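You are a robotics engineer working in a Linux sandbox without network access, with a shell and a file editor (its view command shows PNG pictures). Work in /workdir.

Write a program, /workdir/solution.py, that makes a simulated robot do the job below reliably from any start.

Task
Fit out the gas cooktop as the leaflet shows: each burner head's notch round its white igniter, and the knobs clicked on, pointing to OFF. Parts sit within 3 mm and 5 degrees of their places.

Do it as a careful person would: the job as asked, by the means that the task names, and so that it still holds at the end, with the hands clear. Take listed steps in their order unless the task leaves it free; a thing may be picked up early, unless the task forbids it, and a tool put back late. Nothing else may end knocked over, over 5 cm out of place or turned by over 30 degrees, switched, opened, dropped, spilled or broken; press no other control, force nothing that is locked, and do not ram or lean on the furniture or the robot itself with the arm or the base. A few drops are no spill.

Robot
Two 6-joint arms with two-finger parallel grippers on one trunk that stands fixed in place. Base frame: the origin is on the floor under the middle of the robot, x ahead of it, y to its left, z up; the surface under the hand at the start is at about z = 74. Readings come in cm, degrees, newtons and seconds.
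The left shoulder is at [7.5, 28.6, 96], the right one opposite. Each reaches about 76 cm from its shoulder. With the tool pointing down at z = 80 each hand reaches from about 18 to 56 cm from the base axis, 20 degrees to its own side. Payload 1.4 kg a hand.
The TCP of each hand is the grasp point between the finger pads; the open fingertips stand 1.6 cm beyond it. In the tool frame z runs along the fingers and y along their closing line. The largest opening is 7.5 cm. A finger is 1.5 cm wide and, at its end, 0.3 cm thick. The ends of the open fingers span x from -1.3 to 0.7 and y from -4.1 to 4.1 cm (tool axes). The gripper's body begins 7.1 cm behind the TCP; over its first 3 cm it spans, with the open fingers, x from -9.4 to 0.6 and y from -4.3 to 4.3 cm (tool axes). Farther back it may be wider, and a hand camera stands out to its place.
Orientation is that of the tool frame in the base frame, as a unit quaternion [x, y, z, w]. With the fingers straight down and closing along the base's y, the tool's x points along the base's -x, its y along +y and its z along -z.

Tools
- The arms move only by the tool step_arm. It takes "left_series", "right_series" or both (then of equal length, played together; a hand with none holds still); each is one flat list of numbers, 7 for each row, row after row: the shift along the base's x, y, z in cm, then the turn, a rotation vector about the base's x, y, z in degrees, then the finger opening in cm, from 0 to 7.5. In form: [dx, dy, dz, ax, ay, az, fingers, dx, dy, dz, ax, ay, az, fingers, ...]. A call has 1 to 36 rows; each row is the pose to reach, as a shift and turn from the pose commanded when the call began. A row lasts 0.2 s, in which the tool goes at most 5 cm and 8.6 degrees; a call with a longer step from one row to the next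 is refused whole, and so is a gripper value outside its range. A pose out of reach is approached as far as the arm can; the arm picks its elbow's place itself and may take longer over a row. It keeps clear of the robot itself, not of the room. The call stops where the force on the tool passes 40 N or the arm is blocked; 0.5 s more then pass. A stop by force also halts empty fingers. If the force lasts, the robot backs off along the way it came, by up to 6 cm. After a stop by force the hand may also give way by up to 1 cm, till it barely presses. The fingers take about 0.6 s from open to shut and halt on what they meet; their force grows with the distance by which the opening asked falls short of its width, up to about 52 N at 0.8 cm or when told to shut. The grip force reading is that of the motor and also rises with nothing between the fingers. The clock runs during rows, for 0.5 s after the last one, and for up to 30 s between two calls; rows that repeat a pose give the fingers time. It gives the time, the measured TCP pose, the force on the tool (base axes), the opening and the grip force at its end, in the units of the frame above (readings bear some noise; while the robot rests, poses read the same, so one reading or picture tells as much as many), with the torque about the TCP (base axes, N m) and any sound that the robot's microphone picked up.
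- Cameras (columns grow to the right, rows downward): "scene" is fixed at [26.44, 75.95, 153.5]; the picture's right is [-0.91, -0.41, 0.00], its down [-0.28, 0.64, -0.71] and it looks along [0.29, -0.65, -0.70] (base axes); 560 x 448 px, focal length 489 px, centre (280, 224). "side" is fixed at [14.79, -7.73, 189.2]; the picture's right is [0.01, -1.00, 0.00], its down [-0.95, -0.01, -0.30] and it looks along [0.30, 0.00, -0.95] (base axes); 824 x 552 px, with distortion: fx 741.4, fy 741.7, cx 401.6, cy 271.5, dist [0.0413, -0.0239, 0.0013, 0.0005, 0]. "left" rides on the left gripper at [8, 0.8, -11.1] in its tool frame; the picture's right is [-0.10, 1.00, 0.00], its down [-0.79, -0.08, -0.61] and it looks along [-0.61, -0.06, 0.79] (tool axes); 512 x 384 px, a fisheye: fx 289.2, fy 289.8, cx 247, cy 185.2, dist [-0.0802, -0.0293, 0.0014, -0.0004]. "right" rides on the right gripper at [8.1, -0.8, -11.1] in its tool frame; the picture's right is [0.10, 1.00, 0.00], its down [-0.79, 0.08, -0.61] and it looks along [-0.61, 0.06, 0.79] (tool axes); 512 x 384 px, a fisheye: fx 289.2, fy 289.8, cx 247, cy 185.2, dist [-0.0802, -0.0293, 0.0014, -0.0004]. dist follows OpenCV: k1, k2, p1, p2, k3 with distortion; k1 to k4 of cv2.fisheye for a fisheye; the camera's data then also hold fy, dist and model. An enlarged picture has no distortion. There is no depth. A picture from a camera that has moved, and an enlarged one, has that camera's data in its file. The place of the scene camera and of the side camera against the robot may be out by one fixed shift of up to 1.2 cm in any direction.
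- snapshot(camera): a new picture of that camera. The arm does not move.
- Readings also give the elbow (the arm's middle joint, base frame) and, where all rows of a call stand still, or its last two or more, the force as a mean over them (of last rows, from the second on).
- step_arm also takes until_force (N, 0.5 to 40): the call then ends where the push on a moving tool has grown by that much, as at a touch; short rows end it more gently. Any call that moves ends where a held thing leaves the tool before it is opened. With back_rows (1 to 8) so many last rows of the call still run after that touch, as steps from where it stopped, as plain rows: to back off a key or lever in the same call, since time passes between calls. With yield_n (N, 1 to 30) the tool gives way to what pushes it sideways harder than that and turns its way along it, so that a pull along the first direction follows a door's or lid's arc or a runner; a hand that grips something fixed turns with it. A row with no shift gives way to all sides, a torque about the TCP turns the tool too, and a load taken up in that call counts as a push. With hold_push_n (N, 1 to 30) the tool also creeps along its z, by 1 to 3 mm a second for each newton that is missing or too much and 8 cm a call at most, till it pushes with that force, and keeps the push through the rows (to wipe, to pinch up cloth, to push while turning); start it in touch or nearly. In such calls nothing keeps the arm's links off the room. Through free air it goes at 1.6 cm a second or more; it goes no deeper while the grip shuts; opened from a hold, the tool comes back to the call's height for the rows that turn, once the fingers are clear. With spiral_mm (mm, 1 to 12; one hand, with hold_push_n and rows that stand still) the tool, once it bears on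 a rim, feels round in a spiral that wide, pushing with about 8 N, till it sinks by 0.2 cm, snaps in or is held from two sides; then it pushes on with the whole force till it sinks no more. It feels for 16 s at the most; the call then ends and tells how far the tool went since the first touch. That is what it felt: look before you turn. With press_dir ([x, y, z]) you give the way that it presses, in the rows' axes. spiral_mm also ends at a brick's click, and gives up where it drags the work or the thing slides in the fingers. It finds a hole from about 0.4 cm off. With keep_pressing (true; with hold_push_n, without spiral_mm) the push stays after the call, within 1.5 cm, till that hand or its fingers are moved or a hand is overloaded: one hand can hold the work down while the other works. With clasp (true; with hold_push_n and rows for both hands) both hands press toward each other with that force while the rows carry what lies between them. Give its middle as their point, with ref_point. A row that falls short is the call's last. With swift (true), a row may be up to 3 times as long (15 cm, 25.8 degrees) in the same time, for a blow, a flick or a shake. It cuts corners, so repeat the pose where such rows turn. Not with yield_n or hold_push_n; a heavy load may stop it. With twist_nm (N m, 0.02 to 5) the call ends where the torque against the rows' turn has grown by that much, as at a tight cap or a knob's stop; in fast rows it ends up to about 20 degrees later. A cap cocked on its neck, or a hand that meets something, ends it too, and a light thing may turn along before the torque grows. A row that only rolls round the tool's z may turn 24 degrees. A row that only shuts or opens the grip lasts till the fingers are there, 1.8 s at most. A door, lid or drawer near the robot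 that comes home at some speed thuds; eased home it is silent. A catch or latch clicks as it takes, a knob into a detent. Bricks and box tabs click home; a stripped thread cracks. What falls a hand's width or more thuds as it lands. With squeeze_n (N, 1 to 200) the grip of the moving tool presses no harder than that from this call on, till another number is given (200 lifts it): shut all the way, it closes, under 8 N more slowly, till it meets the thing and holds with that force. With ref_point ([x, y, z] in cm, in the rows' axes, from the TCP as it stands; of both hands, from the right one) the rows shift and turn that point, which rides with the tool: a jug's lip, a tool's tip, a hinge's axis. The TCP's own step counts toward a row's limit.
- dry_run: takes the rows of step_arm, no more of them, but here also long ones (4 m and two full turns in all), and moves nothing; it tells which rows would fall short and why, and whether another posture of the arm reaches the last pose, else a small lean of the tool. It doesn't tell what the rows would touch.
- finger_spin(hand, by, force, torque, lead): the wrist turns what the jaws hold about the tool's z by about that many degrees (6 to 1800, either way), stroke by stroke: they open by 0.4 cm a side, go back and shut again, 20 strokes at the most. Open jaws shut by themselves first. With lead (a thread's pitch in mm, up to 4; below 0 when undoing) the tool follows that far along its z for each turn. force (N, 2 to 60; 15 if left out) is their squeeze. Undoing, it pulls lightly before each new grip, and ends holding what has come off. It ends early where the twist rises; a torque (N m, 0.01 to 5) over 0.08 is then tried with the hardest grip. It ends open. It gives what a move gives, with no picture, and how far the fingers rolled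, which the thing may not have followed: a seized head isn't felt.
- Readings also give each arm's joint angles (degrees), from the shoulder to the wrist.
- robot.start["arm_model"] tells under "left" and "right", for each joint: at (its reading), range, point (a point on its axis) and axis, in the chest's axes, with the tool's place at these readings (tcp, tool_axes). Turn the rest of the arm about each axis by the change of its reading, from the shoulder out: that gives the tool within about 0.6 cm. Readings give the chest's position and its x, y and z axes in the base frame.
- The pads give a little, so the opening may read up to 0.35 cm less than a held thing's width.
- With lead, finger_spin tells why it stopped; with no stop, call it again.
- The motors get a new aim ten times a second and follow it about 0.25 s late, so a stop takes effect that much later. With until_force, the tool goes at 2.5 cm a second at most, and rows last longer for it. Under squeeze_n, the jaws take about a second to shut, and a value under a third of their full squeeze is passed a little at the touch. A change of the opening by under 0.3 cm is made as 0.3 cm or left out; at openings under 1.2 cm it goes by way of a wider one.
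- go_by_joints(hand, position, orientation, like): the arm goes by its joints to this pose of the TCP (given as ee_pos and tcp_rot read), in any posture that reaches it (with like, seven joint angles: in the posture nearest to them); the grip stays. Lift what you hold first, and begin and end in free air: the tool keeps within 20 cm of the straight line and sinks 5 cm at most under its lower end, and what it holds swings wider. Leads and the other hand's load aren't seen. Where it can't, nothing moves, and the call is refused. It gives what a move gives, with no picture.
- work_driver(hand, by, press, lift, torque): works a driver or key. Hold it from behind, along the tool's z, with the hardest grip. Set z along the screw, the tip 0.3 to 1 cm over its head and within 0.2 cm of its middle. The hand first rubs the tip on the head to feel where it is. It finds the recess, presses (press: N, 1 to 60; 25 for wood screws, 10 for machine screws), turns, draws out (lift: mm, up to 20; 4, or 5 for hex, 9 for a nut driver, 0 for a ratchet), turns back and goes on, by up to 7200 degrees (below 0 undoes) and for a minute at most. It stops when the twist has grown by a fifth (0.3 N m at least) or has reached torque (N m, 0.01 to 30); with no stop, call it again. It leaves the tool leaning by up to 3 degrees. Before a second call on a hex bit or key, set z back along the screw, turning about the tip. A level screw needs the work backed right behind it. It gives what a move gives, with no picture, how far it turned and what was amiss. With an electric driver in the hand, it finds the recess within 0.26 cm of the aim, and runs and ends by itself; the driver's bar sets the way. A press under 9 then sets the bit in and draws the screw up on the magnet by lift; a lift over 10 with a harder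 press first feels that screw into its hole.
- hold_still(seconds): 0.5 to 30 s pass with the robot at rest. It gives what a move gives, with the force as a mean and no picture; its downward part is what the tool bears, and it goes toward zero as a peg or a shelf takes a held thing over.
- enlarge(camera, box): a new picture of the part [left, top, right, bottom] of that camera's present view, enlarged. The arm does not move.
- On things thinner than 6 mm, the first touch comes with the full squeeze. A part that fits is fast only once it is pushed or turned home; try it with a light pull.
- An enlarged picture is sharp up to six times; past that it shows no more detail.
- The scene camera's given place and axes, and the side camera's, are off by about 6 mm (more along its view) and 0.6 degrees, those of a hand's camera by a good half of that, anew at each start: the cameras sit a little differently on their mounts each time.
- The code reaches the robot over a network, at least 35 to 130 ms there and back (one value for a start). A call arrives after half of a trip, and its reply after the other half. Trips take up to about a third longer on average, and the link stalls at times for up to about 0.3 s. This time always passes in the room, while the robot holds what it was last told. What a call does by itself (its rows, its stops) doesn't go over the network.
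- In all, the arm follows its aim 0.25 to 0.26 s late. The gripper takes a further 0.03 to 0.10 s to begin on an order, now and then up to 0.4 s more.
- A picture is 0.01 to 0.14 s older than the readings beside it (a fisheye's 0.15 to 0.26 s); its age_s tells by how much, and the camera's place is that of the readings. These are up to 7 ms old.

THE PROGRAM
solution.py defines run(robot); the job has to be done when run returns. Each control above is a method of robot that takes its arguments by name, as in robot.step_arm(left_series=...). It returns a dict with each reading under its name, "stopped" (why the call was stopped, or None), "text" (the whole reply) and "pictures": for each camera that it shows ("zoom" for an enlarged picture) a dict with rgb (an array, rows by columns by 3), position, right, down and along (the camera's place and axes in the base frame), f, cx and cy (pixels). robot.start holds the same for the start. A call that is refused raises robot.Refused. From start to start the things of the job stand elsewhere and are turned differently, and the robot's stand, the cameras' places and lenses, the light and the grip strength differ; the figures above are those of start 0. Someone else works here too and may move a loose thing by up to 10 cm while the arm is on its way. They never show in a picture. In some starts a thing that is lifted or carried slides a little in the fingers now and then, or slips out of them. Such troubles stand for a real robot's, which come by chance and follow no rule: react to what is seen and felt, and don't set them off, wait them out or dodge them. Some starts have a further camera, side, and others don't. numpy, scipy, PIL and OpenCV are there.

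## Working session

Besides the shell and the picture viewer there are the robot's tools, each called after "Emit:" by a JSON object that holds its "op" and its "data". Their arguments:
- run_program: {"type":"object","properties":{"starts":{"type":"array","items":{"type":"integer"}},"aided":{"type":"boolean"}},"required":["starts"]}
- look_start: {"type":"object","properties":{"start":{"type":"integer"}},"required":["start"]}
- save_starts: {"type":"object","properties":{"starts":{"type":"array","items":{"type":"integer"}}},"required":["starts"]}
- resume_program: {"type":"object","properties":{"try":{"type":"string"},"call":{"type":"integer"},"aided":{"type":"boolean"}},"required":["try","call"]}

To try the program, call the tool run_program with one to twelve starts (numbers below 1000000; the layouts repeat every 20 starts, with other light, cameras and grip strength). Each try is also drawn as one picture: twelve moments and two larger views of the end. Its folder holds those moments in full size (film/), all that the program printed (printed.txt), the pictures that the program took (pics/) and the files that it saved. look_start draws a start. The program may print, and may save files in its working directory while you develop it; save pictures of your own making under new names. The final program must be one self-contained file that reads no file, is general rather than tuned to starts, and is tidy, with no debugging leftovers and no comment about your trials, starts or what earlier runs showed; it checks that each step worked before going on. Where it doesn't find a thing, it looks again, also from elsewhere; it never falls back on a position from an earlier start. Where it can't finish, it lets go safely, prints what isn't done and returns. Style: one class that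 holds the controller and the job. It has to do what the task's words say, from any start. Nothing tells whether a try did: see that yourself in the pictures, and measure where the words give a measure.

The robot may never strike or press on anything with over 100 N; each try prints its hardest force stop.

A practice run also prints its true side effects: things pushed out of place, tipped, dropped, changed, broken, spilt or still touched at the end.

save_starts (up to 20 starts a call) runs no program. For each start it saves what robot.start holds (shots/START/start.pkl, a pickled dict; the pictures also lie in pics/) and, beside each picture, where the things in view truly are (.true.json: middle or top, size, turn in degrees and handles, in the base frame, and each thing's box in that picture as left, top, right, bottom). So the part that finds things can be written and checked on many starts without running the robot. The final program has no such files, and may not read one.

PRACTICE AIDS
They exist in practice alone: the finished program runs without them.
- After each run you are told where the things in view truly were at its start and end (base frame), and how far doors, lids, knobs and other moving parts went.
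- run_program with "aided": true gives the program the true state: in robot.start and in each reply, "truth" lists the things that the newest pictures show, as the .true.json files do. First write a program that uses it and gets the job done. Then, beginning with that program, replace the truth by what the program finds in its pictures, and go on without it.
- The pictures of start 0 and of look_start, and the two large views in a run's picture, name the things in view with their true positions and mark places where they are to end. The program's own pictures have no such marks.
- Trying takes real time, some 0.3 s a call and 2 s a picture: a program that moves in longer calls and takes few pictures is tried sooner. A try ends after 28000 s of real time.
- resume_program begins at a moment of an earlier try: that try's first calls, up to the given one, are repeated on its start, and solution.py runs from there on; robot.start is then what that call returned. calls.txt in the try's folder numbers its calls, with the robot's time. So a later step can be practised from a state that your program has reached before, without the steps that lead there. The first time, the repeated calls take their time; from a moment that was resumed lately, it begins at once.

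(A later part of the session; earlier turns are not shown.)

Emit:
{"op": "run_program", "data": {"starts": [202,209,218,219,200,214,215,217,203,206,212,216], "aided": true}}

```text
start 202: the program ran to its end; ended at 611 s after 409 calls; force stops 0; side effects: none; picture: runs/020_start202/film.png
truly, at the start (base frame, cm): large burner head middle [35.1, 22.7, 75.2], turned 69.0 degrees; large flame ring middle [34.1, 5.8, 74.7], turned -45.0 degrees; large burner cap middle [30.6, -35.0, 74.7], turned 9.0 degrees; burner grate middle [65.0, 34.7, 76.9], turned 96.0 degrees; small burner head middle [32.0, 41.1, 75.2], turned 80.0 degrees; small flame ring middle [63.1, -28.6, 74.7], turned 81.0 degrees; small burner cap middle [30.4, -15.7, 74.7], turned -138.0 degrees; burner grate middle [77.9, -31.9, 76.9], turned -6.0 degrees; control knob middle [68.9, 18.7, 75.2], turned -155.0 degrees; control knob middle [34.8, 30.6, 75.2], turned -88.0 degrees
truly, at the end (base frame, cm): large burner head middle [57.5, 13.0, 78.9], turned -90.0 degrees; large flame ring middle [57.5, 13.0, 80.3], turned 35.0 degrees; large burner cap middle [57.6, 13.0, 81.1], turned 0.0 degrees; burner grate middle [57.6, 12.9, 80.5], turned 90.0 degrees; small burner head middle [57.5, -7.0, 78.9], turned -90.0 degrees; small flame ring middle [57.5, -7.0, 80.3], turned 101.0 degrees; small burner cap middle [57.5, -6.9, 81.1], turned 144.0 degrees; burner grate middle [57.4, -6.9, 80.5], turned 0.0 degrees; control knob middle [45.2, -1.5, 78.9], turned -90.0 degrees; control knob middle [45.2, 7.5, 78.9], turned -90.0 degrees

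start 209: the program ran to its end; ended at 619 s after 410 calls; force stops 0; side effects: none; picture: runs/020_start209/film.png
truly, at the start (base frame, cm): large burner head middle [34.7, 0.4, 75.2], turned -126.0 degrees; large flame ring middle [27.9, -11.6, 74.7], turned -60.0 degrees; large burner cap middle [53.1, -38.2, 74.7], turned -111.0 degrees; burner grate middle [70.0, 32.3, 76.9], turned -38.0 degrees; small burner head middle [35.1, 24.2, 75.2], turned -15.0 degrees; small flame ring middle [46.3, -55.4, 74.7], turned -143.0 degrees; small burner cap middle [39.6, -44.1, 74.7], turned -162.0 degrees; burner grate middle [75.0, -49.7, 76.9], turned -155.0 degrees; control knob middle [68.2, -9.7, 75.2], turned -169.0 degrees; control knob middle [32.9, 9.1, 75.2], turned -93.0 degrees
truly, at the end (base frame, cm): large burner head middle [57.5, 3.0, 78.9], turned -90.0 degrees; large flame ring middle [57.5, 3.0, 80.3], turned -1.0 degrees; large burner cap middle [57.5, 3.0, 81.1], turned -62.0 degrees; burner grate middle [57.6, 3.0, 80.5], turned 0.0 degrees; small burner head middle [57.4, -17.0, 78.9], turned -90.0 degrees; small flame ring middle [57.5, -17.0, 80.3], turned -93.0 degrees; small burner cap middle [57.5, -17.0, 81.1], turned -64.0 degrees; burner grate middle [57.5, -17.0, 80.5], turned 180.0 degrees; control knob middle [45.2, -11.5, 78.9], turned -90.0 degrees; control knob middle [45.2, -2.5, 78.9], turned -90.0 degrees

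start 218: the program ran to its end; ended at 632 s after 418 calls; force stops 0; side effects: none; picture: runs/020_start218/film.png
truly, at the start (base frame, cm): large burner head middle [30.6, 25.9, 75.2], turned 165.0 degrees; large flame ring middle [45.3, -20.6, 74.7], turned 75.0 degrees; large burner cap middle [45.3, -39.7, 74.7], turned 39.0 degrees; burner grate middle [68.7, 42.8, 76.9], turned -93.0 degrees; small burner head middle [50.0, 35.3, 75.2], turned 180.0 degrees; small flame ring middle [38.0, -2.8, 74.7], turned 71.0 degrees; small burner cap middle [36.6, -13.6, 74.7], turned 162.0 degrees; burner grate middle [79.2, -30.9, 76.9], turned -179.0 degrees; control knob middle [31.8, 9.0, 75.2], turned -86.0 degrees; control knob middle [40.5, 44.1, 75.2], turned 116.0 degrees
truly, at the end (base frame, cm): large burner head middle [57.6, 13.0, 78.9], turned -90.0 degrees; large flame ring middle [57.6, 13.0, 80.3], turned 54.0 degrees; large burner cap middle [57.5, 13.0, 81.1], turned 49.0 degrees; burner grate middle [57.6, 12.9, 80.5], turned -90.0 degrees; small burner head middle [57.6, -7.0, 78.9], turned -90.0 degrees; small flame ring middle [57.6, -6.9, 80.3], turned 100.0 degrees; small burner cap middle [57.6, -6.9, 81.1], turned -149.0 degrees; burner grate middle [57.4, -7.0, 80.5], turned -180.0 degrees; control knob middle [45.2, -1.5, 78.9], turned -89.0 degrees; control knob middle [45.2, 7.5, 78.9], turned -89.0 degrees
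Trouble: the large burner head is turned otherwise than it seemed
Trouble: the small burner head is turned otherwise than it seemed

start 219: the program ran to its end; ended at 610 s after 417 calls; force stops 0; side effects: none; picture: runs/020_start219/film.png
truly, at the start (base frame, cm): large burner head middle [33.8, -4.1, 75.2], turned 73.0 degrees; large flame ring middle [46.2, -41.0, 74.7], turned -136.0 degrees; large burner cap middle [29.9, -28.4, 74.7], turned 23.0 degrees; burner grate middle [66.3, 24.6, 76.9], turned 0.0 degrees; small burner head middle [42.7, 26.4, 75.3], turned -46.0 degrees; small flame ring middle [37.2, -16.3, 74.7], turned 118.0 degrees; small burner cap middle [58.0, -36.2, 74.7], turned 47.0 degrees; burner grate middle [62.8, -52.7, 76.9], turned 20.0 degrees; control knob middle [51.2, 39.5, 75.2], turned 5.0 degrees; control knob middle [30.8, 16.4, 75.2], turned -14.0 degrees
truly, at the end (base frame, cm): large burner head middle [57.5, 2.9, 78.9], turned -90.0 degrees; large flame ring middle [57.6, 3.0, 80.3], turned -137.0 degrees; large burner cap middle [57.6, 2.9, 81.1], turned 73.0 degrees; burner grate middle [57.6, 3.0, 80.5], turned 0.0 degrees; small burner head middle [57.5, -17.0, 78.9], turned -90.0 degrees; small flame ring middle [57.5, -17.0, 80.3], turned 168.0 degrees; small burner cap middle [57.5, -17.0, 81.1], turned 67.0 degrees; burner grate middle [57.5, -17.0, 80.5], turned 0.0 degrees; control knob middle [45.2, -2.5, 78.9], turned -90.0 degrees; control knob middle [45.2, -11.5, 78.9], turned -90.0 degrees

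start 200: the program ran to its end; ended at 722 s after 534 calls; force stops 0; side effects: none; picture: runs/020_start200/film.png
truly, at the start (base frame, cm): large burner head middle [45.7, 24.8, 75.2], turned 43.0 degrees; large flame ring middle [52.1, -43.1, 74.7], turned -129.0 degrees; large burner cap middle [41.5, -35.1, 74.7], turned 114.0 degrees; burner grate middle [78.0, 32.6, 76.9], turned 19.0 degrees; small burner head middle [41.3, 0.5, 75.2], turned 128.0 degrees; small flame ring middle [40.3, -15.1, 74.7], turned 81.0 degrees; small burner cap middle [52.4, -28.5, 74.7], turned 87.0 degrees; burner grate middle [76.7, -40.6, 76.9], turned 22.0 degrees; control knob middle [59.7, 31.7, 75.2], turned -60.0 degrees; control knob middle [43.2, 41.5, 75.2], turned -172.0 degrees
truly, at the end (base frame, cm): large burner head middle [62.6, 8.0, 78.9], turned -90.0 degrees; large flame ring middle [62.5, 8.0, 80.3], turned -35.0 degrees; large burner cap middle [62.5, 8.0, 81.1], turned -156.0 degrees; burner grate middle [62.4, 8.0, 80.5], turned 0.0 degrees; small burner head middle [62.6, -12.0, 78.9], turned -90.0 degrees; small flame ring middle [62.6, -12.0, 80.3], turned 131.0 degrees; small burner cap middle [62.6, -12.0, 81.1], turned 67.0 degrees; burner grate middle [62.6, -11.9, 80.5], turned 0.0 degrees; control knob middle [50.2, -6.5, 78.9], turned -90.0 degrees; control knob middle [50.2, 2.5, 78.9], turned -90.0 degrees
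Trouble: the right arm was stopped: stopped in row 4 (right hand): the held thing left the tool; the commanded pose is now the measured one
Trouble: the burner grate is not in the fingers
Trouble: the left arm was stopped: stopped in row 5 (left hand): the held thing left the tool; the commanded pose is now the measured one
Trouble: the control knob is not in the fingers

start 214: the program ran to its end; ended at 735 s after 504 calls; force stops 0; side effects: none; picture: runs/020_start214/film.png
truly, at the start (base frame, cm): large burner head middle [45.8, 32.5, 75.3], turned -31.0 degrees; large flame ring middle [45.3, -41.6, 74.7], turned -109.0 degrees; large burner cap middle [50.1, -32.3, 74.7], turned 55.0 degrees; burner grate middle [66.7, 32.0, 76.9], turned 46.0 degrees; small burner head middle [36.5, 10.1, 75.2], turned -131.0 degrees; small flame ring middle [54.6, -45.3, 74.7], turned 86.0 degrees; small burner cap middle [42.8, -51.2, 74.7], turned 35.0 degrees; burner grate middle [76.9, -43.1, 76.9], turned -48.0 degrees; control knob middle [55.5, 16.1, 75.2], turned 108.0 degrees; control knob middle [35.1, 19.0, 75.2], turned 124.0 degrees
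truly, at the end (base frame, cm): 
Trouble: the right arm was stopped: stopped in row 4 (right hand): the held thing left the tool; the commanded pose is now the measured one
Trouble: the small flame ring is not in the fingers
Trouble: the burner grate has shifted too far in the fingers
Trouble: the left arm was stopped: stopped in row 4 (left hand): the held thing left the tool; the commanded pose is now the measured one
Trouble: the control knob is not in the fingers
Trouble: the control knob is not where it was
Trouble: no control knob is within reach for the small burner's stem
Trouble: no control knob is within reach for the small burner's stem
Trouble: no control knob is within reach for the small burner's stem
Trouble: no control knob is within reach for the small burner's stem
Trouble: no control knob is within reach for the small burner's stem
Trouble: no control knob is within reach for the small burner's stem
Trouble: no control knob is within reach for the small burner's stem
Trouble: no control knob is within reach for the small burner's stem
Trouble: no control knob is within reach for the small burner's stem
Trouble: no control knob is within reach for the small burner's stem
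Trouble: no control knob is within reach for the small burner's stem
Trouble: no control knob is within reach for the small burner's stem
Trouble: no control knob is within reach for the small burner's stem
Trouble: no control knob is within reach for the small burner's stem
Trouble: no control knob is within reach for the small burner's stem
Trouble: no control knob is within reach for the small burner's stem
Trouble: no control knob is within reach for the small burner's stem
Trouble: no control knob is within reach for the small burner's stem
Trouble: no control knob is within reach for the small burner's stem
Trouble: no control knob is within reach for the small burner's stem
Not done: the small burner's stem has no control knob.

start 215: the program ran to its end; ended at 582 s after 412 calls; force stops 0; side effects: none; picture: runs/020_start215/film.png
truly, at the start (base frame, cm): large burner head middle [38.7, -6.9, 75.2], turned -162.0 degrees; large flame ring middle [33.4, -33.3, 74.7], turned 47.0 degrees; large burner cap middle [35.9, -16.3, 74.7], turned 115.0 degrees; burner grate middle [77.3, 26.4, 76.9], turned 95.0 degrees; small burner head middle [35.5, 6.1, 75.2], turned -135.0 degrees; small flame ring middle [40.0, -47.6, 74.7], turned 61.0 degrees; small burner cap middle [58.3, -37.6, 74.7], turned 80.0 degrees; burner grate middle [74.8, -45.6, 76.9], turned -53.0 degrees; control knob middle [58.8, 22.5, 75.2], turned -104.0 degrees; control knob middle [46.2, 19.2, 75.2], turned -5.0 degrees
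truly, at the end (base frame, cm): large burner head middle [62.6, 3.0, 78.9], turned -90.0 degrees; large flame ring middle [62.6, 3.1, 80.3], turned 16.0 degrees; large burner cap middle [62.7, 3.0, 81.1], turned 154.0 degrees; burner grate middle [62.6, 3.0, 80.5], turned 90.0 degrees; small burner head middle [62.5, -17.1, 78.9], turned -89.0 degrees; small flame ring middle [62.6, -17.0, 80.3], turned 51.0 degrees; small burner cap middle [62.6, -17.0, 81.1], turned 108.0 degrees; burner grate middle [62.4, -17.0, 80.5], turned 0.0 degrees; control knob middle [50.2, -11.5, 78.9], turned -89.0 degrees; control knob middle [50.2, -2.5, 78.9], turned -91.0 degrees
Trouble: the small burner cap is not where it was

start 217: the program ran to its end; ended at 605 s after 418 calls; force stops 0; side effects: none; picture: runs/020_start217/film.png
truly, at the start (base frame, cm): large burner head middle [49.9, 37.0, 75.3], turned -100.0 degrees; large flame ring middle [36.9, 3.1, 74.7], turned -169.0 degrees; large burner cap middle [65.7, -36.9, 74.7], turned -3.0 degrees; burner grate middle [65.5, 41.0, 76.9], turned 16.0 degrees; small burner head middle [46.7, 52.4, 75.2], turned -26.0 degrees; small flame ring middle [53.1, -35.2, 74.7], turned 5.0 degrees; small burner cap middle [32.4, -22.2, 74.7], turned 115.0 degrees; burner grate middle [61.6, -21.9, 76.9], turned -102.0 degrees; control knob middle [31.4, 10.3, 75.2], turned -132.0 degrees; control knob middle [30.9, 32.0, 75.2], turned -171.0 degrees
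truly, at the end (base frame, cm): large burner head middle [57.5, 18.1, 78.9], turned -90.0 degrees; large flame ring middle [57.6, 18.0, 80.3], turned 171.0 degrees; large burner cap middle [57.5, 18.0, 81.1], turned 99.0 degrees; burner grate middle [57.6, 18.0, 80.5], turned 0.0 degrees; small burner head middle [57.5, -2.0, 78.9], turned -90.0 degrees; small flame ring middle [57.5, -2.0, 80.3], turned 74.0 degrees; small burner cap middle [57.4, -2.1, 81.1], turned -165.0 degrees; burner grate middle [57.4, -1.9, 80.5], turned -90.0 degrees; control knob middle [45.2, 3.5, 78.9], turned -90.0 degrees; control knob middle [45.2, 12.5, 78.9], turned -90.0 degrees
Trouble: the right arm was stopped: stopped in row 7 (right hand): the held thing left the tool; the commanded pose is now the measured one
Trouble: the large burner cap is not in the fingers

start 203: the program ran to its end; ended at 462 s after 321 calls; force stops 0; side effects: none; picture: runs/020_start203/film.png
truly, at the start (base frame, cm): large burner head middle [36.6, 14.0, 75.2], turned 34.0 degrees; large flame ring middle [37.7, -27.0, 74.7], turned 99.0 degrees; large burner cap middle [60.4, -14.5, 74.7], turned -36.0 degrees; burner grate middle [65.0, 56.7, 76.9], turned 61.0 degrees; small burner head middle [27.4, 47.8, 75.2], turned 35.0 degrees; small flame ring middle [37.0, -4.6, 74.7], turned -30.0 degrees; small burner cap middle [48.8, -16.8, 74.7], turned 121.0 degrees; burner grate middle [59.9, -31.6, 76.9], turned 86.0 degrees; control knob middle [41.7, 49.6, 75.2], turned 71.0 degrees; control knob middle [28.6, 21.1, 75.2], turned 54.0 degrees
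truly, at the end (base frame, cm): large burner head middle [57.5, 23.0, 78.9], turned -90.0 degrees; large flame ring middle [57.6, 23.0, 80.3], turned 165.0 degrees; large burner cap middle [57.6, 22.9, 81.1], turned -56.0 degrees; burner grate middle [57.6, 23.0, 80.5], turned 0.0 degrees; small burner head middle [20.0, 42.2, 75.2], turned 30.0 degrees; small flame ring middle [37.0, -4.6, 74.7], turned -30.0 degrees; small burner cap middle [48.8, -16.8, 74.7], turned 121.0 degrees; burner grate middle [59.9, -31.6, 76.9], turned 86.0 degrees; control knob middle [45.2, 17.5, 78.9], turned -90.0 degrees; control knob middle [45.2, 8.5, 78.9], turned -91.0 degrees
Trouble: the small burner head is not where it was
Trouble: no small burner head is within reach for the small burner
Trouble: no small burner head is within reach for the small burner
Trouble: no small burner head is within reach for the small burner
Trouble: no small burner head is within reach for the small burner
Trouble: no small burner head is within reach for the small burner
Trouble: no small burner head is within reach for the small burner
Trouble: no small burner head is within reach for the small burner
Trouble: no small burner head is within reach for the small burner
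Trouble: no small burner head is within reach for the small burner
Trouble: the left arm was stopped: stopped in row 4 (left hand): the held thing left the tool; the commanded pose is now the measured one
Trouble: the large flame ring is not in the fingers
Trouble: no small burner head is within reach for the small burner
Trouble: no small burner head is within reach for the small burner
Trouble: no small burner head is within reach for the small burner
Trouble: no small burner head is within reach for the small burner
Trouble: no small burner head is within reach for the small burner
Trouble: no small burner head is within reach for the small burner
Trouble: no small burner head is within reach for the small burner
Trouble: no small burner head is within reach for the small burner
Trouble: no small burner head is within reach for the small burner
Trouble: no small burner head is within reach for the small burner
Not done: the small burner has no small burner head.
Not done: the small burner has no small flame ring.
Not done: the small burner has no small burner cap.
Not done: the small burner has no burner grate.

start 206: the program ran to its end; ended at 626 s after 451 calls; force stops 0; side effects: none; picture: runs/020_start206/film.png
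truly, at the start (base frame, cm): large burner head middle [41.5, 24.9, 75.3], turned 124.0 degrees; large flame ring middle [32.8, -2.3, 74.7], turned -71.0 degrees; large burner cap middle [47.8, -27.0, 74.7], turned 152.0 degrees; burner grate middle [63.4, 39.5, 76.9], turned 13.0 degrees; small burner head middle [29.1, 7.0, 75.2], turned 91.0 degrees; small flame ring middle [28.6, -22.4, 74.7], turned 111.0 degrees; small burner cap middle [48.4, -39.4, 74.7], turned 143.0 degrees; burner grate middle [69.5, -41.8, 76.9], turned -35.0 degrees; control knob middle [67.8, 23.7, 75.2], turned -16.0 degrees; control knob middle [52.3, 26.4, 75.2], turned 170.0 degrees
truly, at the end (base frame, cm): large burner head middle [57.5, 8.0, 78.9], turned -90.0 degrees; large flame ring middle [57.5, 8.0, 80.3], turned 9.0 degrees; large burner cap middle [57.5, 8.1, 81.1], turned 133.0 degrees; burner grate middle [57.6, 7.9, 80.5], turned 0.0 degrees; small burner head middle [57.5, -12.0, 78.9], turned -90.0 degrees; small flame ring middle [57.6, -12.0, 80.3], turned 41.0 degrees; small burner cap middle [57.6, -12.0, 81.1], turned 135.0 degrees; burner grate middle [57.5, -11.9, 80.5], turned 0.0 degrees; control knob middle [45.2, -6.5, 78.9], turned -91.0 degrees; control knob middle [45.2, 2.5, 78.9], turned -91.0 degrees
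Trouble: the left arm was stopped: stopped in row 4 (left hand): the held thing left the tool; the commanded pose is now the measured one
Trouble: the control knob is not in the fingers

start 212: the program ran to its end; ended at 604 s after 435 calls; force stops 0; side effects: none; picture: runs/020_start212/film.png
truly, at the start (base frame, cm): large burner head middle [50.3, 39.3, 75.2], turned 83.0 degrees; large flame ring middle [35.1, -8.9, 74.7], turned 57.0 degrees; large burner cap middle [54.5, -38.6, 74.7], turned -139.0 degrees; burner grate middle [73.2, 38.4, 76.9], turned -95.0 degrees; small burner head middle [42.1, 26.5, 75.3], turned -25.0 degrees; small flame ring middle [41.6, -37.6, 74.7], turned -126.0 degrees; small burner cap middle [59.2, -24.5, 74.7], turned 65.0 degrees; burner grate middle [74.2, -34.7, 76.9], turned 96.0 degrees; control knob middle [32.1, -0.7, 75.2], turned 131.0 degrees; control knob middle [59.2, 43.1, 75.2], turned -43.0 degrees
truly, at the end (base frame, cm): large burner head middle [57.5, 13.1, 78.9], turned -90.0 degrees; large flame ring middle [57.6, 13.1, 80.3], turned 108.0 degrees; large burner cap middle [57.6, 13.2, 81.1], turned -60.0 degrees; burner grate middle [57.6, 13.0, 80.5], turned -90.0 degrees; small burner head middle [57.6, -7.1, 78.9], turned -90.0 degrees; small flame ring middle [57.6, -7.1, 80.3], turned -36.0 degrees; small burner cap middle [57.6, -7.0, 81.1], turned 85.0 degrees; burner grate middle [57.5, -6.9, 80.5], turned 90.0 degrees; control knob middle [45.2, -1.5, 78.9], turned -90.0 degrees; control knob middle [45.2, 7.5, 78.9], turned -90.0 degrees

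start 216: the program ran to its end; ended at 645 s after 477 calls; force stops 0; side effects: none; picture: runs/020_start216/film.png
truly, at the start (base frame, cm): large burner head middle [32.6, 7.4, 75.2], turned -32.0 degrees; large flame ring middle [53.4, -43.5, 74.7], turned 66.0 degrees; large burner cap middle [34.6, -29.7, 74.7], turned 56.0 degrees; burner grate middle [71.7, 31.1, 76.9], turned 150.0 degrees; small burner head middle [53.4, 21.7, 75.2], turned -33.0 degrees; small flame ring middle [44.7, -39.1, 74.7], turned 158.0 degrees; small burner cap middle [61.4, -53.8, 74.7], turned 174.0 degrees; burner grate middle [73.3, -41.4, 76.9], turned -178.0 degrees; control knob middle [34.9, 18.1, 75.2], turned 14.0 degrees; control knob middle [45.3, 39.3, 75.2], turned -85.0 degrees
truly, at the end (base frame, cm): large burner head middle [57.6, 3.0, 78.9], turned -91.0 degrees; large flame ring middle [57.7, 3.0, 80.3], turned 143.0 degrees; large burner cap middle [57.7, 3.0, 81.1], turned 13.0 degrees; burner grate middle [57.6, 2.9, 80.5], turned -180.0 degrees; small burner head middle [40.2, -8.4, 76.2], turned -144.0 degrees; small flame ring middle [44.7, -39.1, 74.7], turned 158.0 degrees; small burner cap middle [61.4, -53.8, 74.7], turned 174.0 degrees; burner grate middle [73.3, -41.4, 76.9], turned -178.0 degrees; control knob middle [45.2, -11.5, 78.9], turned -90.0 degrees; control knob middle [45.2, -2.5, 78.9], turned -90.0 degrees
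Trouble: the large burner head is not where it was
Trouble: the right arm was stopped: stopped in row 4 (right hand): the held thing left the tool; the commanded pose is now the measured one
Trouble: the small burner head is not in the fingers
Trouble: no small burner head is within reach for the small burner
Trouble: no small burner head is within reach for the small burner
Trouble: no small burner head is within reach for the small burner
Trouble: no small burner head is within reach for the small burner
Trouble: no small burner head is within reach for the small burner
Trouble: no small burner head is within reach for the small burner
Trouble: no small burner head is within reach for the small burner
Trouble: no small burner head is within reach for the small burner
Trouble: no small burner head is within reach for the small burner
Trouble: no small burner head is within reach for the small burner
Trouble: no small burner head is within reach for the small burner
Trouble: no small burner head is within reach for the small burner
Trouble: no small burner head is within reach for the small burner
Trouble: no small burner head is within reach for the small burner
Trouble: no small burner head is within reach for the small burner
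Trouble: no small burner head is within reach for the small burner
Trouble: no small burner head is within reach for the small burner
Not done: the small burner has no small burner head.
Not done: the small burner has no small flame ring.
Not done: the small burner has no small burner cap.
Not done: the small burner has no burner grate.
```

```bash
cd /workdir && ls && wc -l src/*.py && python3 dev/sm.py 020 | head -80
```

```text
__pycache__
build.sh
dev
montage.py
pics
runs
shots
solution.py
src
start0
tmp
   15 src/a_head.py
   76 src/b_geom.py
  147 src/c_shape.py
  332 src/d_vision.py
  126 src/e_models.py
  239 src/f_kin.py
  977 src/g_job.py
 1912 total
020_start200 [534] END 1284s real, cpu 151s maxF [(22, '518'), (23, '519'), (24, '520')]
  picks 46:lLh 70:lLh 100:rsh 126:rsh 152:rLr 185:lLr 211:rsr 238:rLc 263:lLc 292:rsc 319:lgr 348:rgr 370:rgr 398:lkn 435:lkn 490:lkn
  low 21 185:Lhead.49 185:shead.34 185:sring.43 185:knob.32 454:knob.24 455:knob.16 456:knob.08 457:knob.20 458:knob.44 459:knob.38 460:knob.38 461:knob.31 462:knob.38 463:knob.30
  ! 362:travel right arm was stopped: stopped in row 4 (right hand): h
  ! 448:travel left arm was stopped: stopped in row 5 (left hand): hel
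020_start202 [409] END 1099s real, cpu 116s maxF [(16, '395'), (20, '344'), (21, '396')]
  picks 42:lLh 65:lLh 94:lsh 127:lLr 158:rsr 188:rLc 220:rsc 252:lgr 278:rgr 309:lkn 349:lkn
  low 4 356:cooktop.47 357:cooktop.44 365:cooktop.46 366:cooktop.47
020_start203 [321] END 820s real, cpu 98s maxF [(20, '294'), (20, '295'), (22, '260')]
  picks 43:lLh 70:lsh 89:lLr 113:lLr 142:rLc 171:lLc 199:lgr 231:lkn 265:lkn
  low 11 80:Lhead.30 80:Lring.24 80:sring.39 80:Lcap.30 80:scap.48 80:knob.35 113:Lhead.44 113:shead.33 113:sring.41 113:scap.48 113:knob.34
  ! 76:approach shead is not where it was 
  ! 80:carry no shead is within reach for s
  ! 81:carry no shead is within reach for s
  ! 82:carry no shead is within reach for s
  ! 83:carry no shead is within reach for s
  ! 84:carry no shead is within reach for s
  ! 85:carry no shead is within reach for s
  ! 86:carry no shead is within reach for s
  ! 87:carry no shead is within reach for s
  ! 88:carry no shead is within reach for s
  ! 104:travel left arm was stopped: stopped in row 4 (left hand): hel
  ! 308:carry no shead is within reach for s
  ! 309:carry no shead is within reach for s
  ! 310:carry no shead is within reach for s
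  ! 311:carry no shead is within reach for s
  ! 312:carry no shead is within reach for s
  ! 313:carry no shead is within reach for s
  ! 314:carry no shead is within reach for s
  ! 315:carry no shead is within reach for s
  ! 316:carry no shead is within reach for s
  ! 317:carry no shead is within reach for s
020_start206 [451] END 1154s real, cpu 129s maxF [(19, '396'), (20, '437'), (23, '438')]
  picks 45:lLh 69:lLh 99:rsh 129:lLr 163:rsr 189:rLc 216:rsc 242:lgr 270:rgr 305:lkn 337:lkn 365:lkn 401:lkn
  low 16 327:knob.31 328:knob.25 329:knob.17 330:knob.20 331:knob.45 332:knob.43 334:knob.37 335:knob.36 336:knob.34 337:knob.38 365:Lhead.24 365:shead.30 365:Lring.19 365:sring.31
  ! 319:travel left arm was stopped: stopped in row 4 (left hand): hel
020_start209 [410] END 1104s real, cpu 120s maxF [(18, '359'), (18, '396'), (20, '397')]
  picks 45:lLh 76:rsh 108:lLr 134:rsr 167:rLc 192:rsc 222:lgr 251:rkn 289:rgr 326:rkn 364:rkn
  low 6 326:Lhead.20 326:shead.33 326:Lring.22 326:sring.28 326:Lcap.27 326:scap.30
020_start212 [435] END 1097s real, cpu 121s maxF [(22, '389'), (22, '421'), (24, '422')]
  picks 46:lLh 76:lLh 104:lsh 135:rsh 170:lLr 204:rsr 232:rLc 264:rsc 291:lgr 322:rgr 357:lkn 394:lkn
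  low 12 76:shead.31 76:Lring.41 76:sring.34 76:Lcap.46 76:scap.48 76:knob.33 135:Lhead.33 135:Lring.34 135:sring.42 135:Lcap.32 135:scap.41 135:knob.38
020_start214 [504] END 1329s real, cpu 213s maxF [(13, '464'), (17, '466'), (19, '465')]
  picks 47:lLh 83:rsh 116:rLr 151:rsr 176:rsr 203:rLc 233:rsc 264:lgr 296:rgr 327:rgr 360:lkn 389:lkn 404:lkn 436:rkn
  low 35 46:Lhead.24 46:shead.30 46:Lring.27 46:sring.33 46:Lcap.23 46:scap.35 169:Lhead.26 169:shead.46 169:Lring.27 169:Lcap.20 169:scap.46 169:knob.37 171:sring.48 175:sring.44
  ! 161:travel right arm was stopped: stopped in row 4 (right hand): h
  ! 310:insert grate has shifted too far in fingers 
  ! 371:travel left arm was stopped: stopped in row 4 (left hand): hel
  ! 392:approach knob is not where it was 
  ! 475:carry no knob is within reach for sburner's stem 
  ! 476:carry no knob is within reach for sburner's stem 
  ! 477:carry no knob is within reach for sburner's stem 
  ! 478:carry no knob is within reach for sburner's stem 
  ! 479:carry no knob is within reach for sburner's stem 
  ! 480:carry no knob is within reach for sburner's stem 
  ! 481:carry no knob is within reach for sburner's stem 
  ! 482:carry no knob is within reach for sburner's stem 
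  ! 483:carry no knob is within reach for sburner's stem 
  ! 484:carry no knob is within reach for sburner's stem 
  ! 490:carry no knob is within reach for sburner's stem 
  ! 491:carry no knob is within reach for sburner's stem 
  ! 492:carry no knob is within reach for sburner's stem 
  ! 493:carry no knob is within reach for sburner's stem 
  ! 494:carry no knob is within reach for sburner's stem 
  ! 495:carry no knob is within reach for sburner's stem 
  ! 496:carry no knob is within reach for sburner's stem 
  ! 497:carry no knob is within reach for sburner's stem 
  ! 498:carry no knob is within reach for sburner's stem 
  ! 499:carry no knob is within reach for sburner's stem 
020_start215 [412] END 1069s real, cpu 115s maxF [(27, '396'), (31, '397'), (31, '398')]
  picks 67:lLh 102:rsh 134:rLr 165:rsr 195:lLc 227:rsc 236:rsc 263:lgr 291:rgr 330:lkn 365:lkn
  low 30 48:Lhead.19 48:shead.29 48:Lring.25 48:sring.27 48:Lcap.25 48:scap.29 49:Lhead.28 49:shead.31 49:Lring.25 49:sring.33 49:Lcap.28 49:scap.32 66:Lhead.36 66:Lring.43
  ! 231:approach scap is not where it was 
020_start216 [477] END 1240s real, cpu 187s maxF [(21, '410'), (21, '453'), (24, '411')]
  picks 44:rLh 57:rLh 87:lsh 124:rsh 264:rLr 294:rLc 323:lgr 383:lkn 420:rkn
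  low 70 49:Lhead.31 56:shead.36 56:Lring.39 56:sring.28 56:Lcap.47 56:scap.47 56:knob.30 57:shead.35 57:Lring.40 57:sring.28 57:Lcap.47 57:scap.44 57:knob.34 123:Lhead.31
  ! 50:approach Lhead is not where it was 
  ! 138:travel right arm was stopped: stopped in row 4 (right hand): h
  ! 194:carry no shead is within reach for s
  ! 204:carry no shead is within reach for s
```

```bash
cd /workdir && cat src/a_head.py src/f_kin.py
```

```text
"""Fit out a gas cooktop: burner heads, flame rings, caps, grates and knobs, in the leaflet's order.

Parts and cooktop are located by fitting their edges in camera pictures. The hand camera measures
the hand against the work before every grasp and the held part against its seat before every
placement, so that neither the arms' nor the cameras' calibration has to be trusted.
Lengths are in cm, poses are 4 x 4 matrices, and angles are in degrees unless stated.
"""
import itertools
from types import SimpleNamespace

import cv2
import numpy as np
from scipy.spatial import ConvexHull
from scipy.spatial.transform import Rotation



# ---------------------------------------------------------------------------------------------
# The arms: reach, bulk and grasps
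# ---------------------------------------------------------------------------------------------

SIDES = {"left": 1, "right": -1}
WIDEST = 7.5
HEADINGS = np.arange(0, 360, 10)
TURNS = np.array([level_pose((0, 0, 0), heading) for heading in HEADINGS])
TILTS = np.arange(0, 66, 5)
# Sections of a finger: tool z, its back's x, and its inner and outer face beyond half the opening.
FINGER = np.array([(1.6, -0.79, -0.02, 0.29), (-1.0, -2.88, 0.07, 0.76), (-3.5, -5.24, 0.25, 1.8),
                   (-7.1, -8.6, 0.4, 3.0)])
FINGER_FRONT = 0.62
PALM = (-9.4, -4.8, -20), (1.2, 4.8, -7.1)
HAND_CAMERA = [(x, y, z) for x, z in ((8.4, -10.55), (9.95, -12.5), (8, -14), (6.5, -12.1))
               for y in (2.2, -2.2)]
CHASSIS = np.array([(3, 0, 14.5, 40, 0, 88, 0)], float)


def shoulder(hand):
    return np.array([6.0, 30.0 * SIDES[hand], 96.0])


def tool_pose(position, heading, tilt):
    """The fingers close level and lean from straight down by `tilt`, toward `heading`."""
    return pose(position, turn(UP * heading) @ turn([0, 180 - tilt, 0]))


def joint_room(hand, frames):
    """The least distance of any joint from its limit, in degrees; a cm of reach counts as 5."""
    upper, fore, link = 26.4, 25.224, 7.4
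    axes = frames[..., :3, :3]
    wrist = frames[..., :3, 3] - axes @ [4.4, 0, 16.63] - shoulder(hand)
    radius = norm(wrist[..., :2])
    outward = wrist * [1, 1, 0] / radius[..., None]
    along = axes[..., 2]
    side = np.arcsin(np.clip(np.cross(outward, along)[..., 2], -1, 1))
    pitch = np.arctan2(-along[..., 2], np.sum(along * outward, -1))
    out, up = radius - 2 - link * np.cos(pitch), wrist[..., 2] + link * np.sin(pitch)
    span = np.hypot(out, up)
    bend = np.arccos(np.clip((span ** 2 - upper ** 2 - fore ** 2) / (2 * upper * fore), -1, 1))
    lean = np.arctan2(out, up) - np.arctan2(fore * np.sin(bend), upper + fore * np.cos(bend))
    unrolled = -np.sin(pitch)[..., None] * outward - np.cos(pitch)[..., None] * UP
    roll = np.arctan2(np.sum(np.cross(unrolled, axes[..., 0]) * along, -1),
                      np.sum(unrolled * axes[..., 0], -1))
    side, pitch, bend, lean, roll = np.degrees([side, pitch, bend, lean, roll])
    return np.min([5 * (upper + fore - span), 3 * (radius - 10), 161 - bend, 103 - abs(lean - 15),
                   88 - abs(pitch - lean - bend + 76.24), 88 - abs(side), 118 - abs(roll)], axis=0)


def finger_points(opening):
    """Points all over both fingers, in the tool's frame."""
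    points = []
    for z in (1.6, 0.8, 0, -1, -2.2, -3.5, -5.2, -7.1):
        back, inner, outer = (np.interp(-z, -FINGER[:, 0], column) for column in FINGER.T[1:])
        points += [(x, side * (opening / 2 + y), z) for side in (1, -1) for y in (inner, outer)
                   for x in np.linspace(back, FINGER_FRONT, int(2 - back / 1.7))]
    points += [(FINGER_FRONT, side * opening / 2, z) for side in (1, -1) for z in (-0.35, -0.7, -1.4, -1.8)]
    return np.array(points)


def bulk_points():
    """Points on the gripper's body and camera, in the tool's frame."""
    (back, right, _), (front, left, z) = PALM
    face = itertools.product(np.linspace(back, front, 4), np.linspace(right, left, 4), [z])
    return np.vstack([list(face), box_corners(*PALM), HAND_CAMERA])


def gripper_shape(opening):
    """The gripper as its own camera sees it: the fingers' edges, and what hides the work."""
    lines, solids = [], [box_corners(*PALM)]
    for side in (1, -1):
        def corner(x, y, z):
            return x, side * (opening / 2 + y), z
        back = [corner(x, inner, z) for z, x, inner, _ in FINGER]
        crest = [corner(FINGER_FRONT, outer, z) for z, _, _, outer in FINGER]
        tip, heel = corner(FINGER_FRONT, -0.04, 1.6), corner(FINGER_FRONT, 0.2, -3)
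        outline = [*back[2::-1], tip, *crest[:2], corner(FINGER_FRONT, 1.58, -3)]
        lines += [*zip(outline, outline[1:]), (tip, heel)]
        flank = [corner(x, inner + 0.3, z) for z, x, inner, _ in FINGER]
        front = [corner(FINGER_FRONT, inner, z) for z, _, inner, _ in FINGER]
        solids += [np.array([part[i:i + 2] for part in (back, crest, flank, front)]).reshape(-1, 3)
                   for i in range(3)]
    return make_shape(lines=lines), make_shape(solids=solids)


def outline_points(kind):
    """Points on the underside of a part, in its own frame."""
    if kind.is_round:
        return RING * kind.width / 2
    edge = np.linspace(*kind.shape.corners[[0, -1], 0], 9)
    return np.array([(x, y, 0) for x in edge for y in edge])


def blocks_of(thing):
    """A thing's obstacle blocks in the base frame, each with its yaw as a last column."""
    blocks = np.c_[thing.kind.blocks, np.full(len(thing.kind.blocks), yaw_of(thing.pose))]
    if lean_of(thing.pose) > 8:
        points = apply(thing.pose, thing.kind.shape.points)
        middle = apply(thing.pose, thing.kind.shape.middle)[:2]
        return np.array([[*middle, 0, 0, norm(points[:, :2] - middle).max(), points[:, 2].max(), 0]])
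    blocks[:, :2] = apply(thing.pose, blocks[:, :3] * [1, 1, 0])[:, :2]
    blocks[:, 5] += thing.pose[2, 3]
    return blocks


def gaps(points, blocks):
    """How far each point is beside and above each block."""
    x, y, half_x, half_y, radius, top, yaw = blocks.T
    dx, dy = points[..., :1] - x, points[..., 1:2] - y
    cos, sin = np.cos(np.radians(yaw)), np.sin(np.radians(yaw))
    beside = np.hypot(np.maximum(abs(dx * cos + dy * sin) - half_x, 0),
                      np.maximum(abs(dy * cos - dx * sin) - half_y, 0)) - radius
    return np.maximum(beside, 0), points[..., 2:] - top


def spread_over(frames, points):
    """The points as carried by each of several frames."""
    return points @ np.swapaxes(frames[..., :3, :3], -1, -2) + frames[..., None, :3, 3]


def clearance(frames, opening, blocks):
    """The room that the gripper has in each pose.

    The fingertips' height is set by sight, so a little room under them is worth a lot.
    """
    room = []
    for points, worth, loss in ((finger_points(opening), 5, 0), (bulk_points(), 1, 0.5)):
        beside, above = gaps(spread_over(frames, points), blocks)
        room.append(np.hypot(beside, worth * np.maximum(above, 0)).min((-1, -2)) - loss)
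    return np.minimum(*room)


def opening_for(kind):
    return float(np.clip(kind.width + 1.7, 2.8, WIDEST))


def pad_of(tilt):
    """The point between the fingertips that goes to the grip, in the tool's frame."""
    return np.interp(tilt, [0, 30], [-0.08, 0.42]), 0, 1.6


def grasps_of(kind):
    """Tool poses in the part's frame by grip, heading and tilt, and what speaks against each."""
    frames = np.zeros((len(kind.grips), len(HEADINGS), len(TILTS), 4, 4))
    costs = np.zeros(frames.shape[:3])
    for i, (x, y, height, cost) in enumerate(kind.grips):
        for j, tilt in enumerate(TILTS):
            tool = tool_pose((0, 0, 0), 0, tilt)
            pad, lowest = apply(tool, [pad_of(tilt), (FINGER_FRONT, 0, 1.6)])
            frames[i, :, j] = TURNS @ shifted(tool, [x - pad[0], y, height - lowest[2]])
            costs[i, :, j] = cost + ((tilt - 15) / 25) ** 2
    if not kind.is_round:
        costs[:, HEADINGS % 90 != 0] = costs[:, :, TILTS < 20] = np.inf
    return frames, costs


def seating_costs(kind):
    """What speaks against a grasp, by heading and tilt, where the part goes into its seat.

    A knob is pressed on from above with the burners in view; a head's igniter is not to be touched.
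    """
    heading, tilt = np.meshgrid(abs(wrap(HEADINGS)), TILTS, indexing="ij")
    if kind is KNOB:
        return 0.8 * np.maximum(tilt - 30, 0) + 0.25 * np.maximum(heading - 80, 0)
    return np.where(bool(kind.shape.notch) & (abs(heading - 90) < 25), np.inf, 0)


def grasps_across(kind, frame):
    """Grasps with level jaws across the widest rim of a round part that lies any way up."""
    _, _, radius, z = kind.shape.circles.T
    waist = apply(frame, UP * z[radius > radius.max() - 0.01].mean())
    tools = []
    for heading, tilt in itertools.product(range(0, 360, 5), range(-40, 56, 5)):
        tool = tool_pose((0, 0, 0), heading, tilt)
        if abs(tool[:3, 1] @ frame[:3, 2]) < 0.06:
            tool = shifted(tool, waist - apply(tool, (0, 0, 1.1)))
            tips = apply(tool, finger_points(0))[:, 2].min()
            tools.append(shifted(tool, UP * max(0, height_span(kind.shape, frame)[0] + 0.25 - tips)))
    return inverse(frame) @ np.array(tools)


def postures(kind, fallen):
    """The orientations in which to look for a thing that stands upright or may have fallen."""
    if not kind.is_round:
        return [turn(UP * yaw) for yaw in range(0, kind.yaws[1], 6)]
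    leans = [18, 35, 62, 90] + ([] if "ring" in kind.name else [120, 155, 180])
    return [np.eye(3)] + [turn(UP * yaw) @ turn([0, lean, 0]) for lean in leans if fallen
                          for yaw in range(0, 360, 24 if lean < 180 else 360)]


def matched(kind, goal, frame):
    """The goal, turned as the part is if its turn does not matter."""
    return goal if kind.yaws else goal @ level_pose((0, 0, 0), yaw_of(inverse(goal) @ frame))


def misfit(kind, frame, goal):
    """The farthest that any point of a part's outline is from where it should be."""
    points = outline_points(kind)
    return norm(apply(frame, points) - apply(goal, points)).max()


def line_between(start, goal, step=3.0, angle=6.0):
    """Poses that lead straight from one pose to another; the first is left out."""
    shift, rotation = goal[:3, 3] - start[:3, 3], turn_of(goal[:3, :3] @ start[:3, :3].T)
    count = int(max(norm(shift) / step, norm(rotation) / angle)) + 1
    return [blend(start, goal, share) for share in np.arange(1, count + 1) / count]


def arc_between(hand, start, goal):
    """Poses that swing round the arm's base from one pose to another; the first is left out."""
    base, ends, rests = shoulder(hand) * [1, 1, 0], [], []
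    for frame in (start, goal):
        x, y, z = frame[:3, 3] - base
        bearing = np.degrees(np.arctan2(y, x))
        heading = bearing + wrap(np.degrees(np.arctan2(-frame[0, 1], frame[1, 1])) - bearing)
        ends.append(np.array([np.hypot(x, y), z, bearing, heading]))
        rests.append(turn(-UP * heading) @ frame[:3, :3])
    change, nod = ends[1] - ends[0], turn_of(rests[1] @ rests[0].T)
    length = norm([*change[:2], np.radians(change[2]) * max(ends[0][0], ends[1][0])])
    count = int(max(length / 3, np.hypot(change[3], norm(nod)) / 6)) + 1
    frames = []
    for share in np.arange(1, count + 1) / count:
        radius, z, bearing, heading = ends[0] + change * share
        frames.append(pose(base + turn(UP * bearing) @ [radius, 0, z],
                           turn(UP * heading) @ turn(nod * share) @ rests[0]))
    return frames


def lens_pixels(lens, local):
    """Where points, given in a camera's frame, show in its own (distorted) picture."""
    off_axis = np.arctan2(norm(local[:, :2]), local[:, 2])
    k1, k2 = lens.get("dist", (0, 0))[:2]
    radius = np.minimum(off_axis, 1.2)
    radius = radius if lens.get("model") == "fisheye" else np.tan(np.minimum(radius, 0.9))
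    radius = radius * (1 + k1 * radius ** 2 + k2 * radius ** 4) * lens["f"]
    return local[:, :2] * (radius / (norm(local[:, :2]) + 1e-9))[:, None] + [lens["cx"], lens["cy"]]
```

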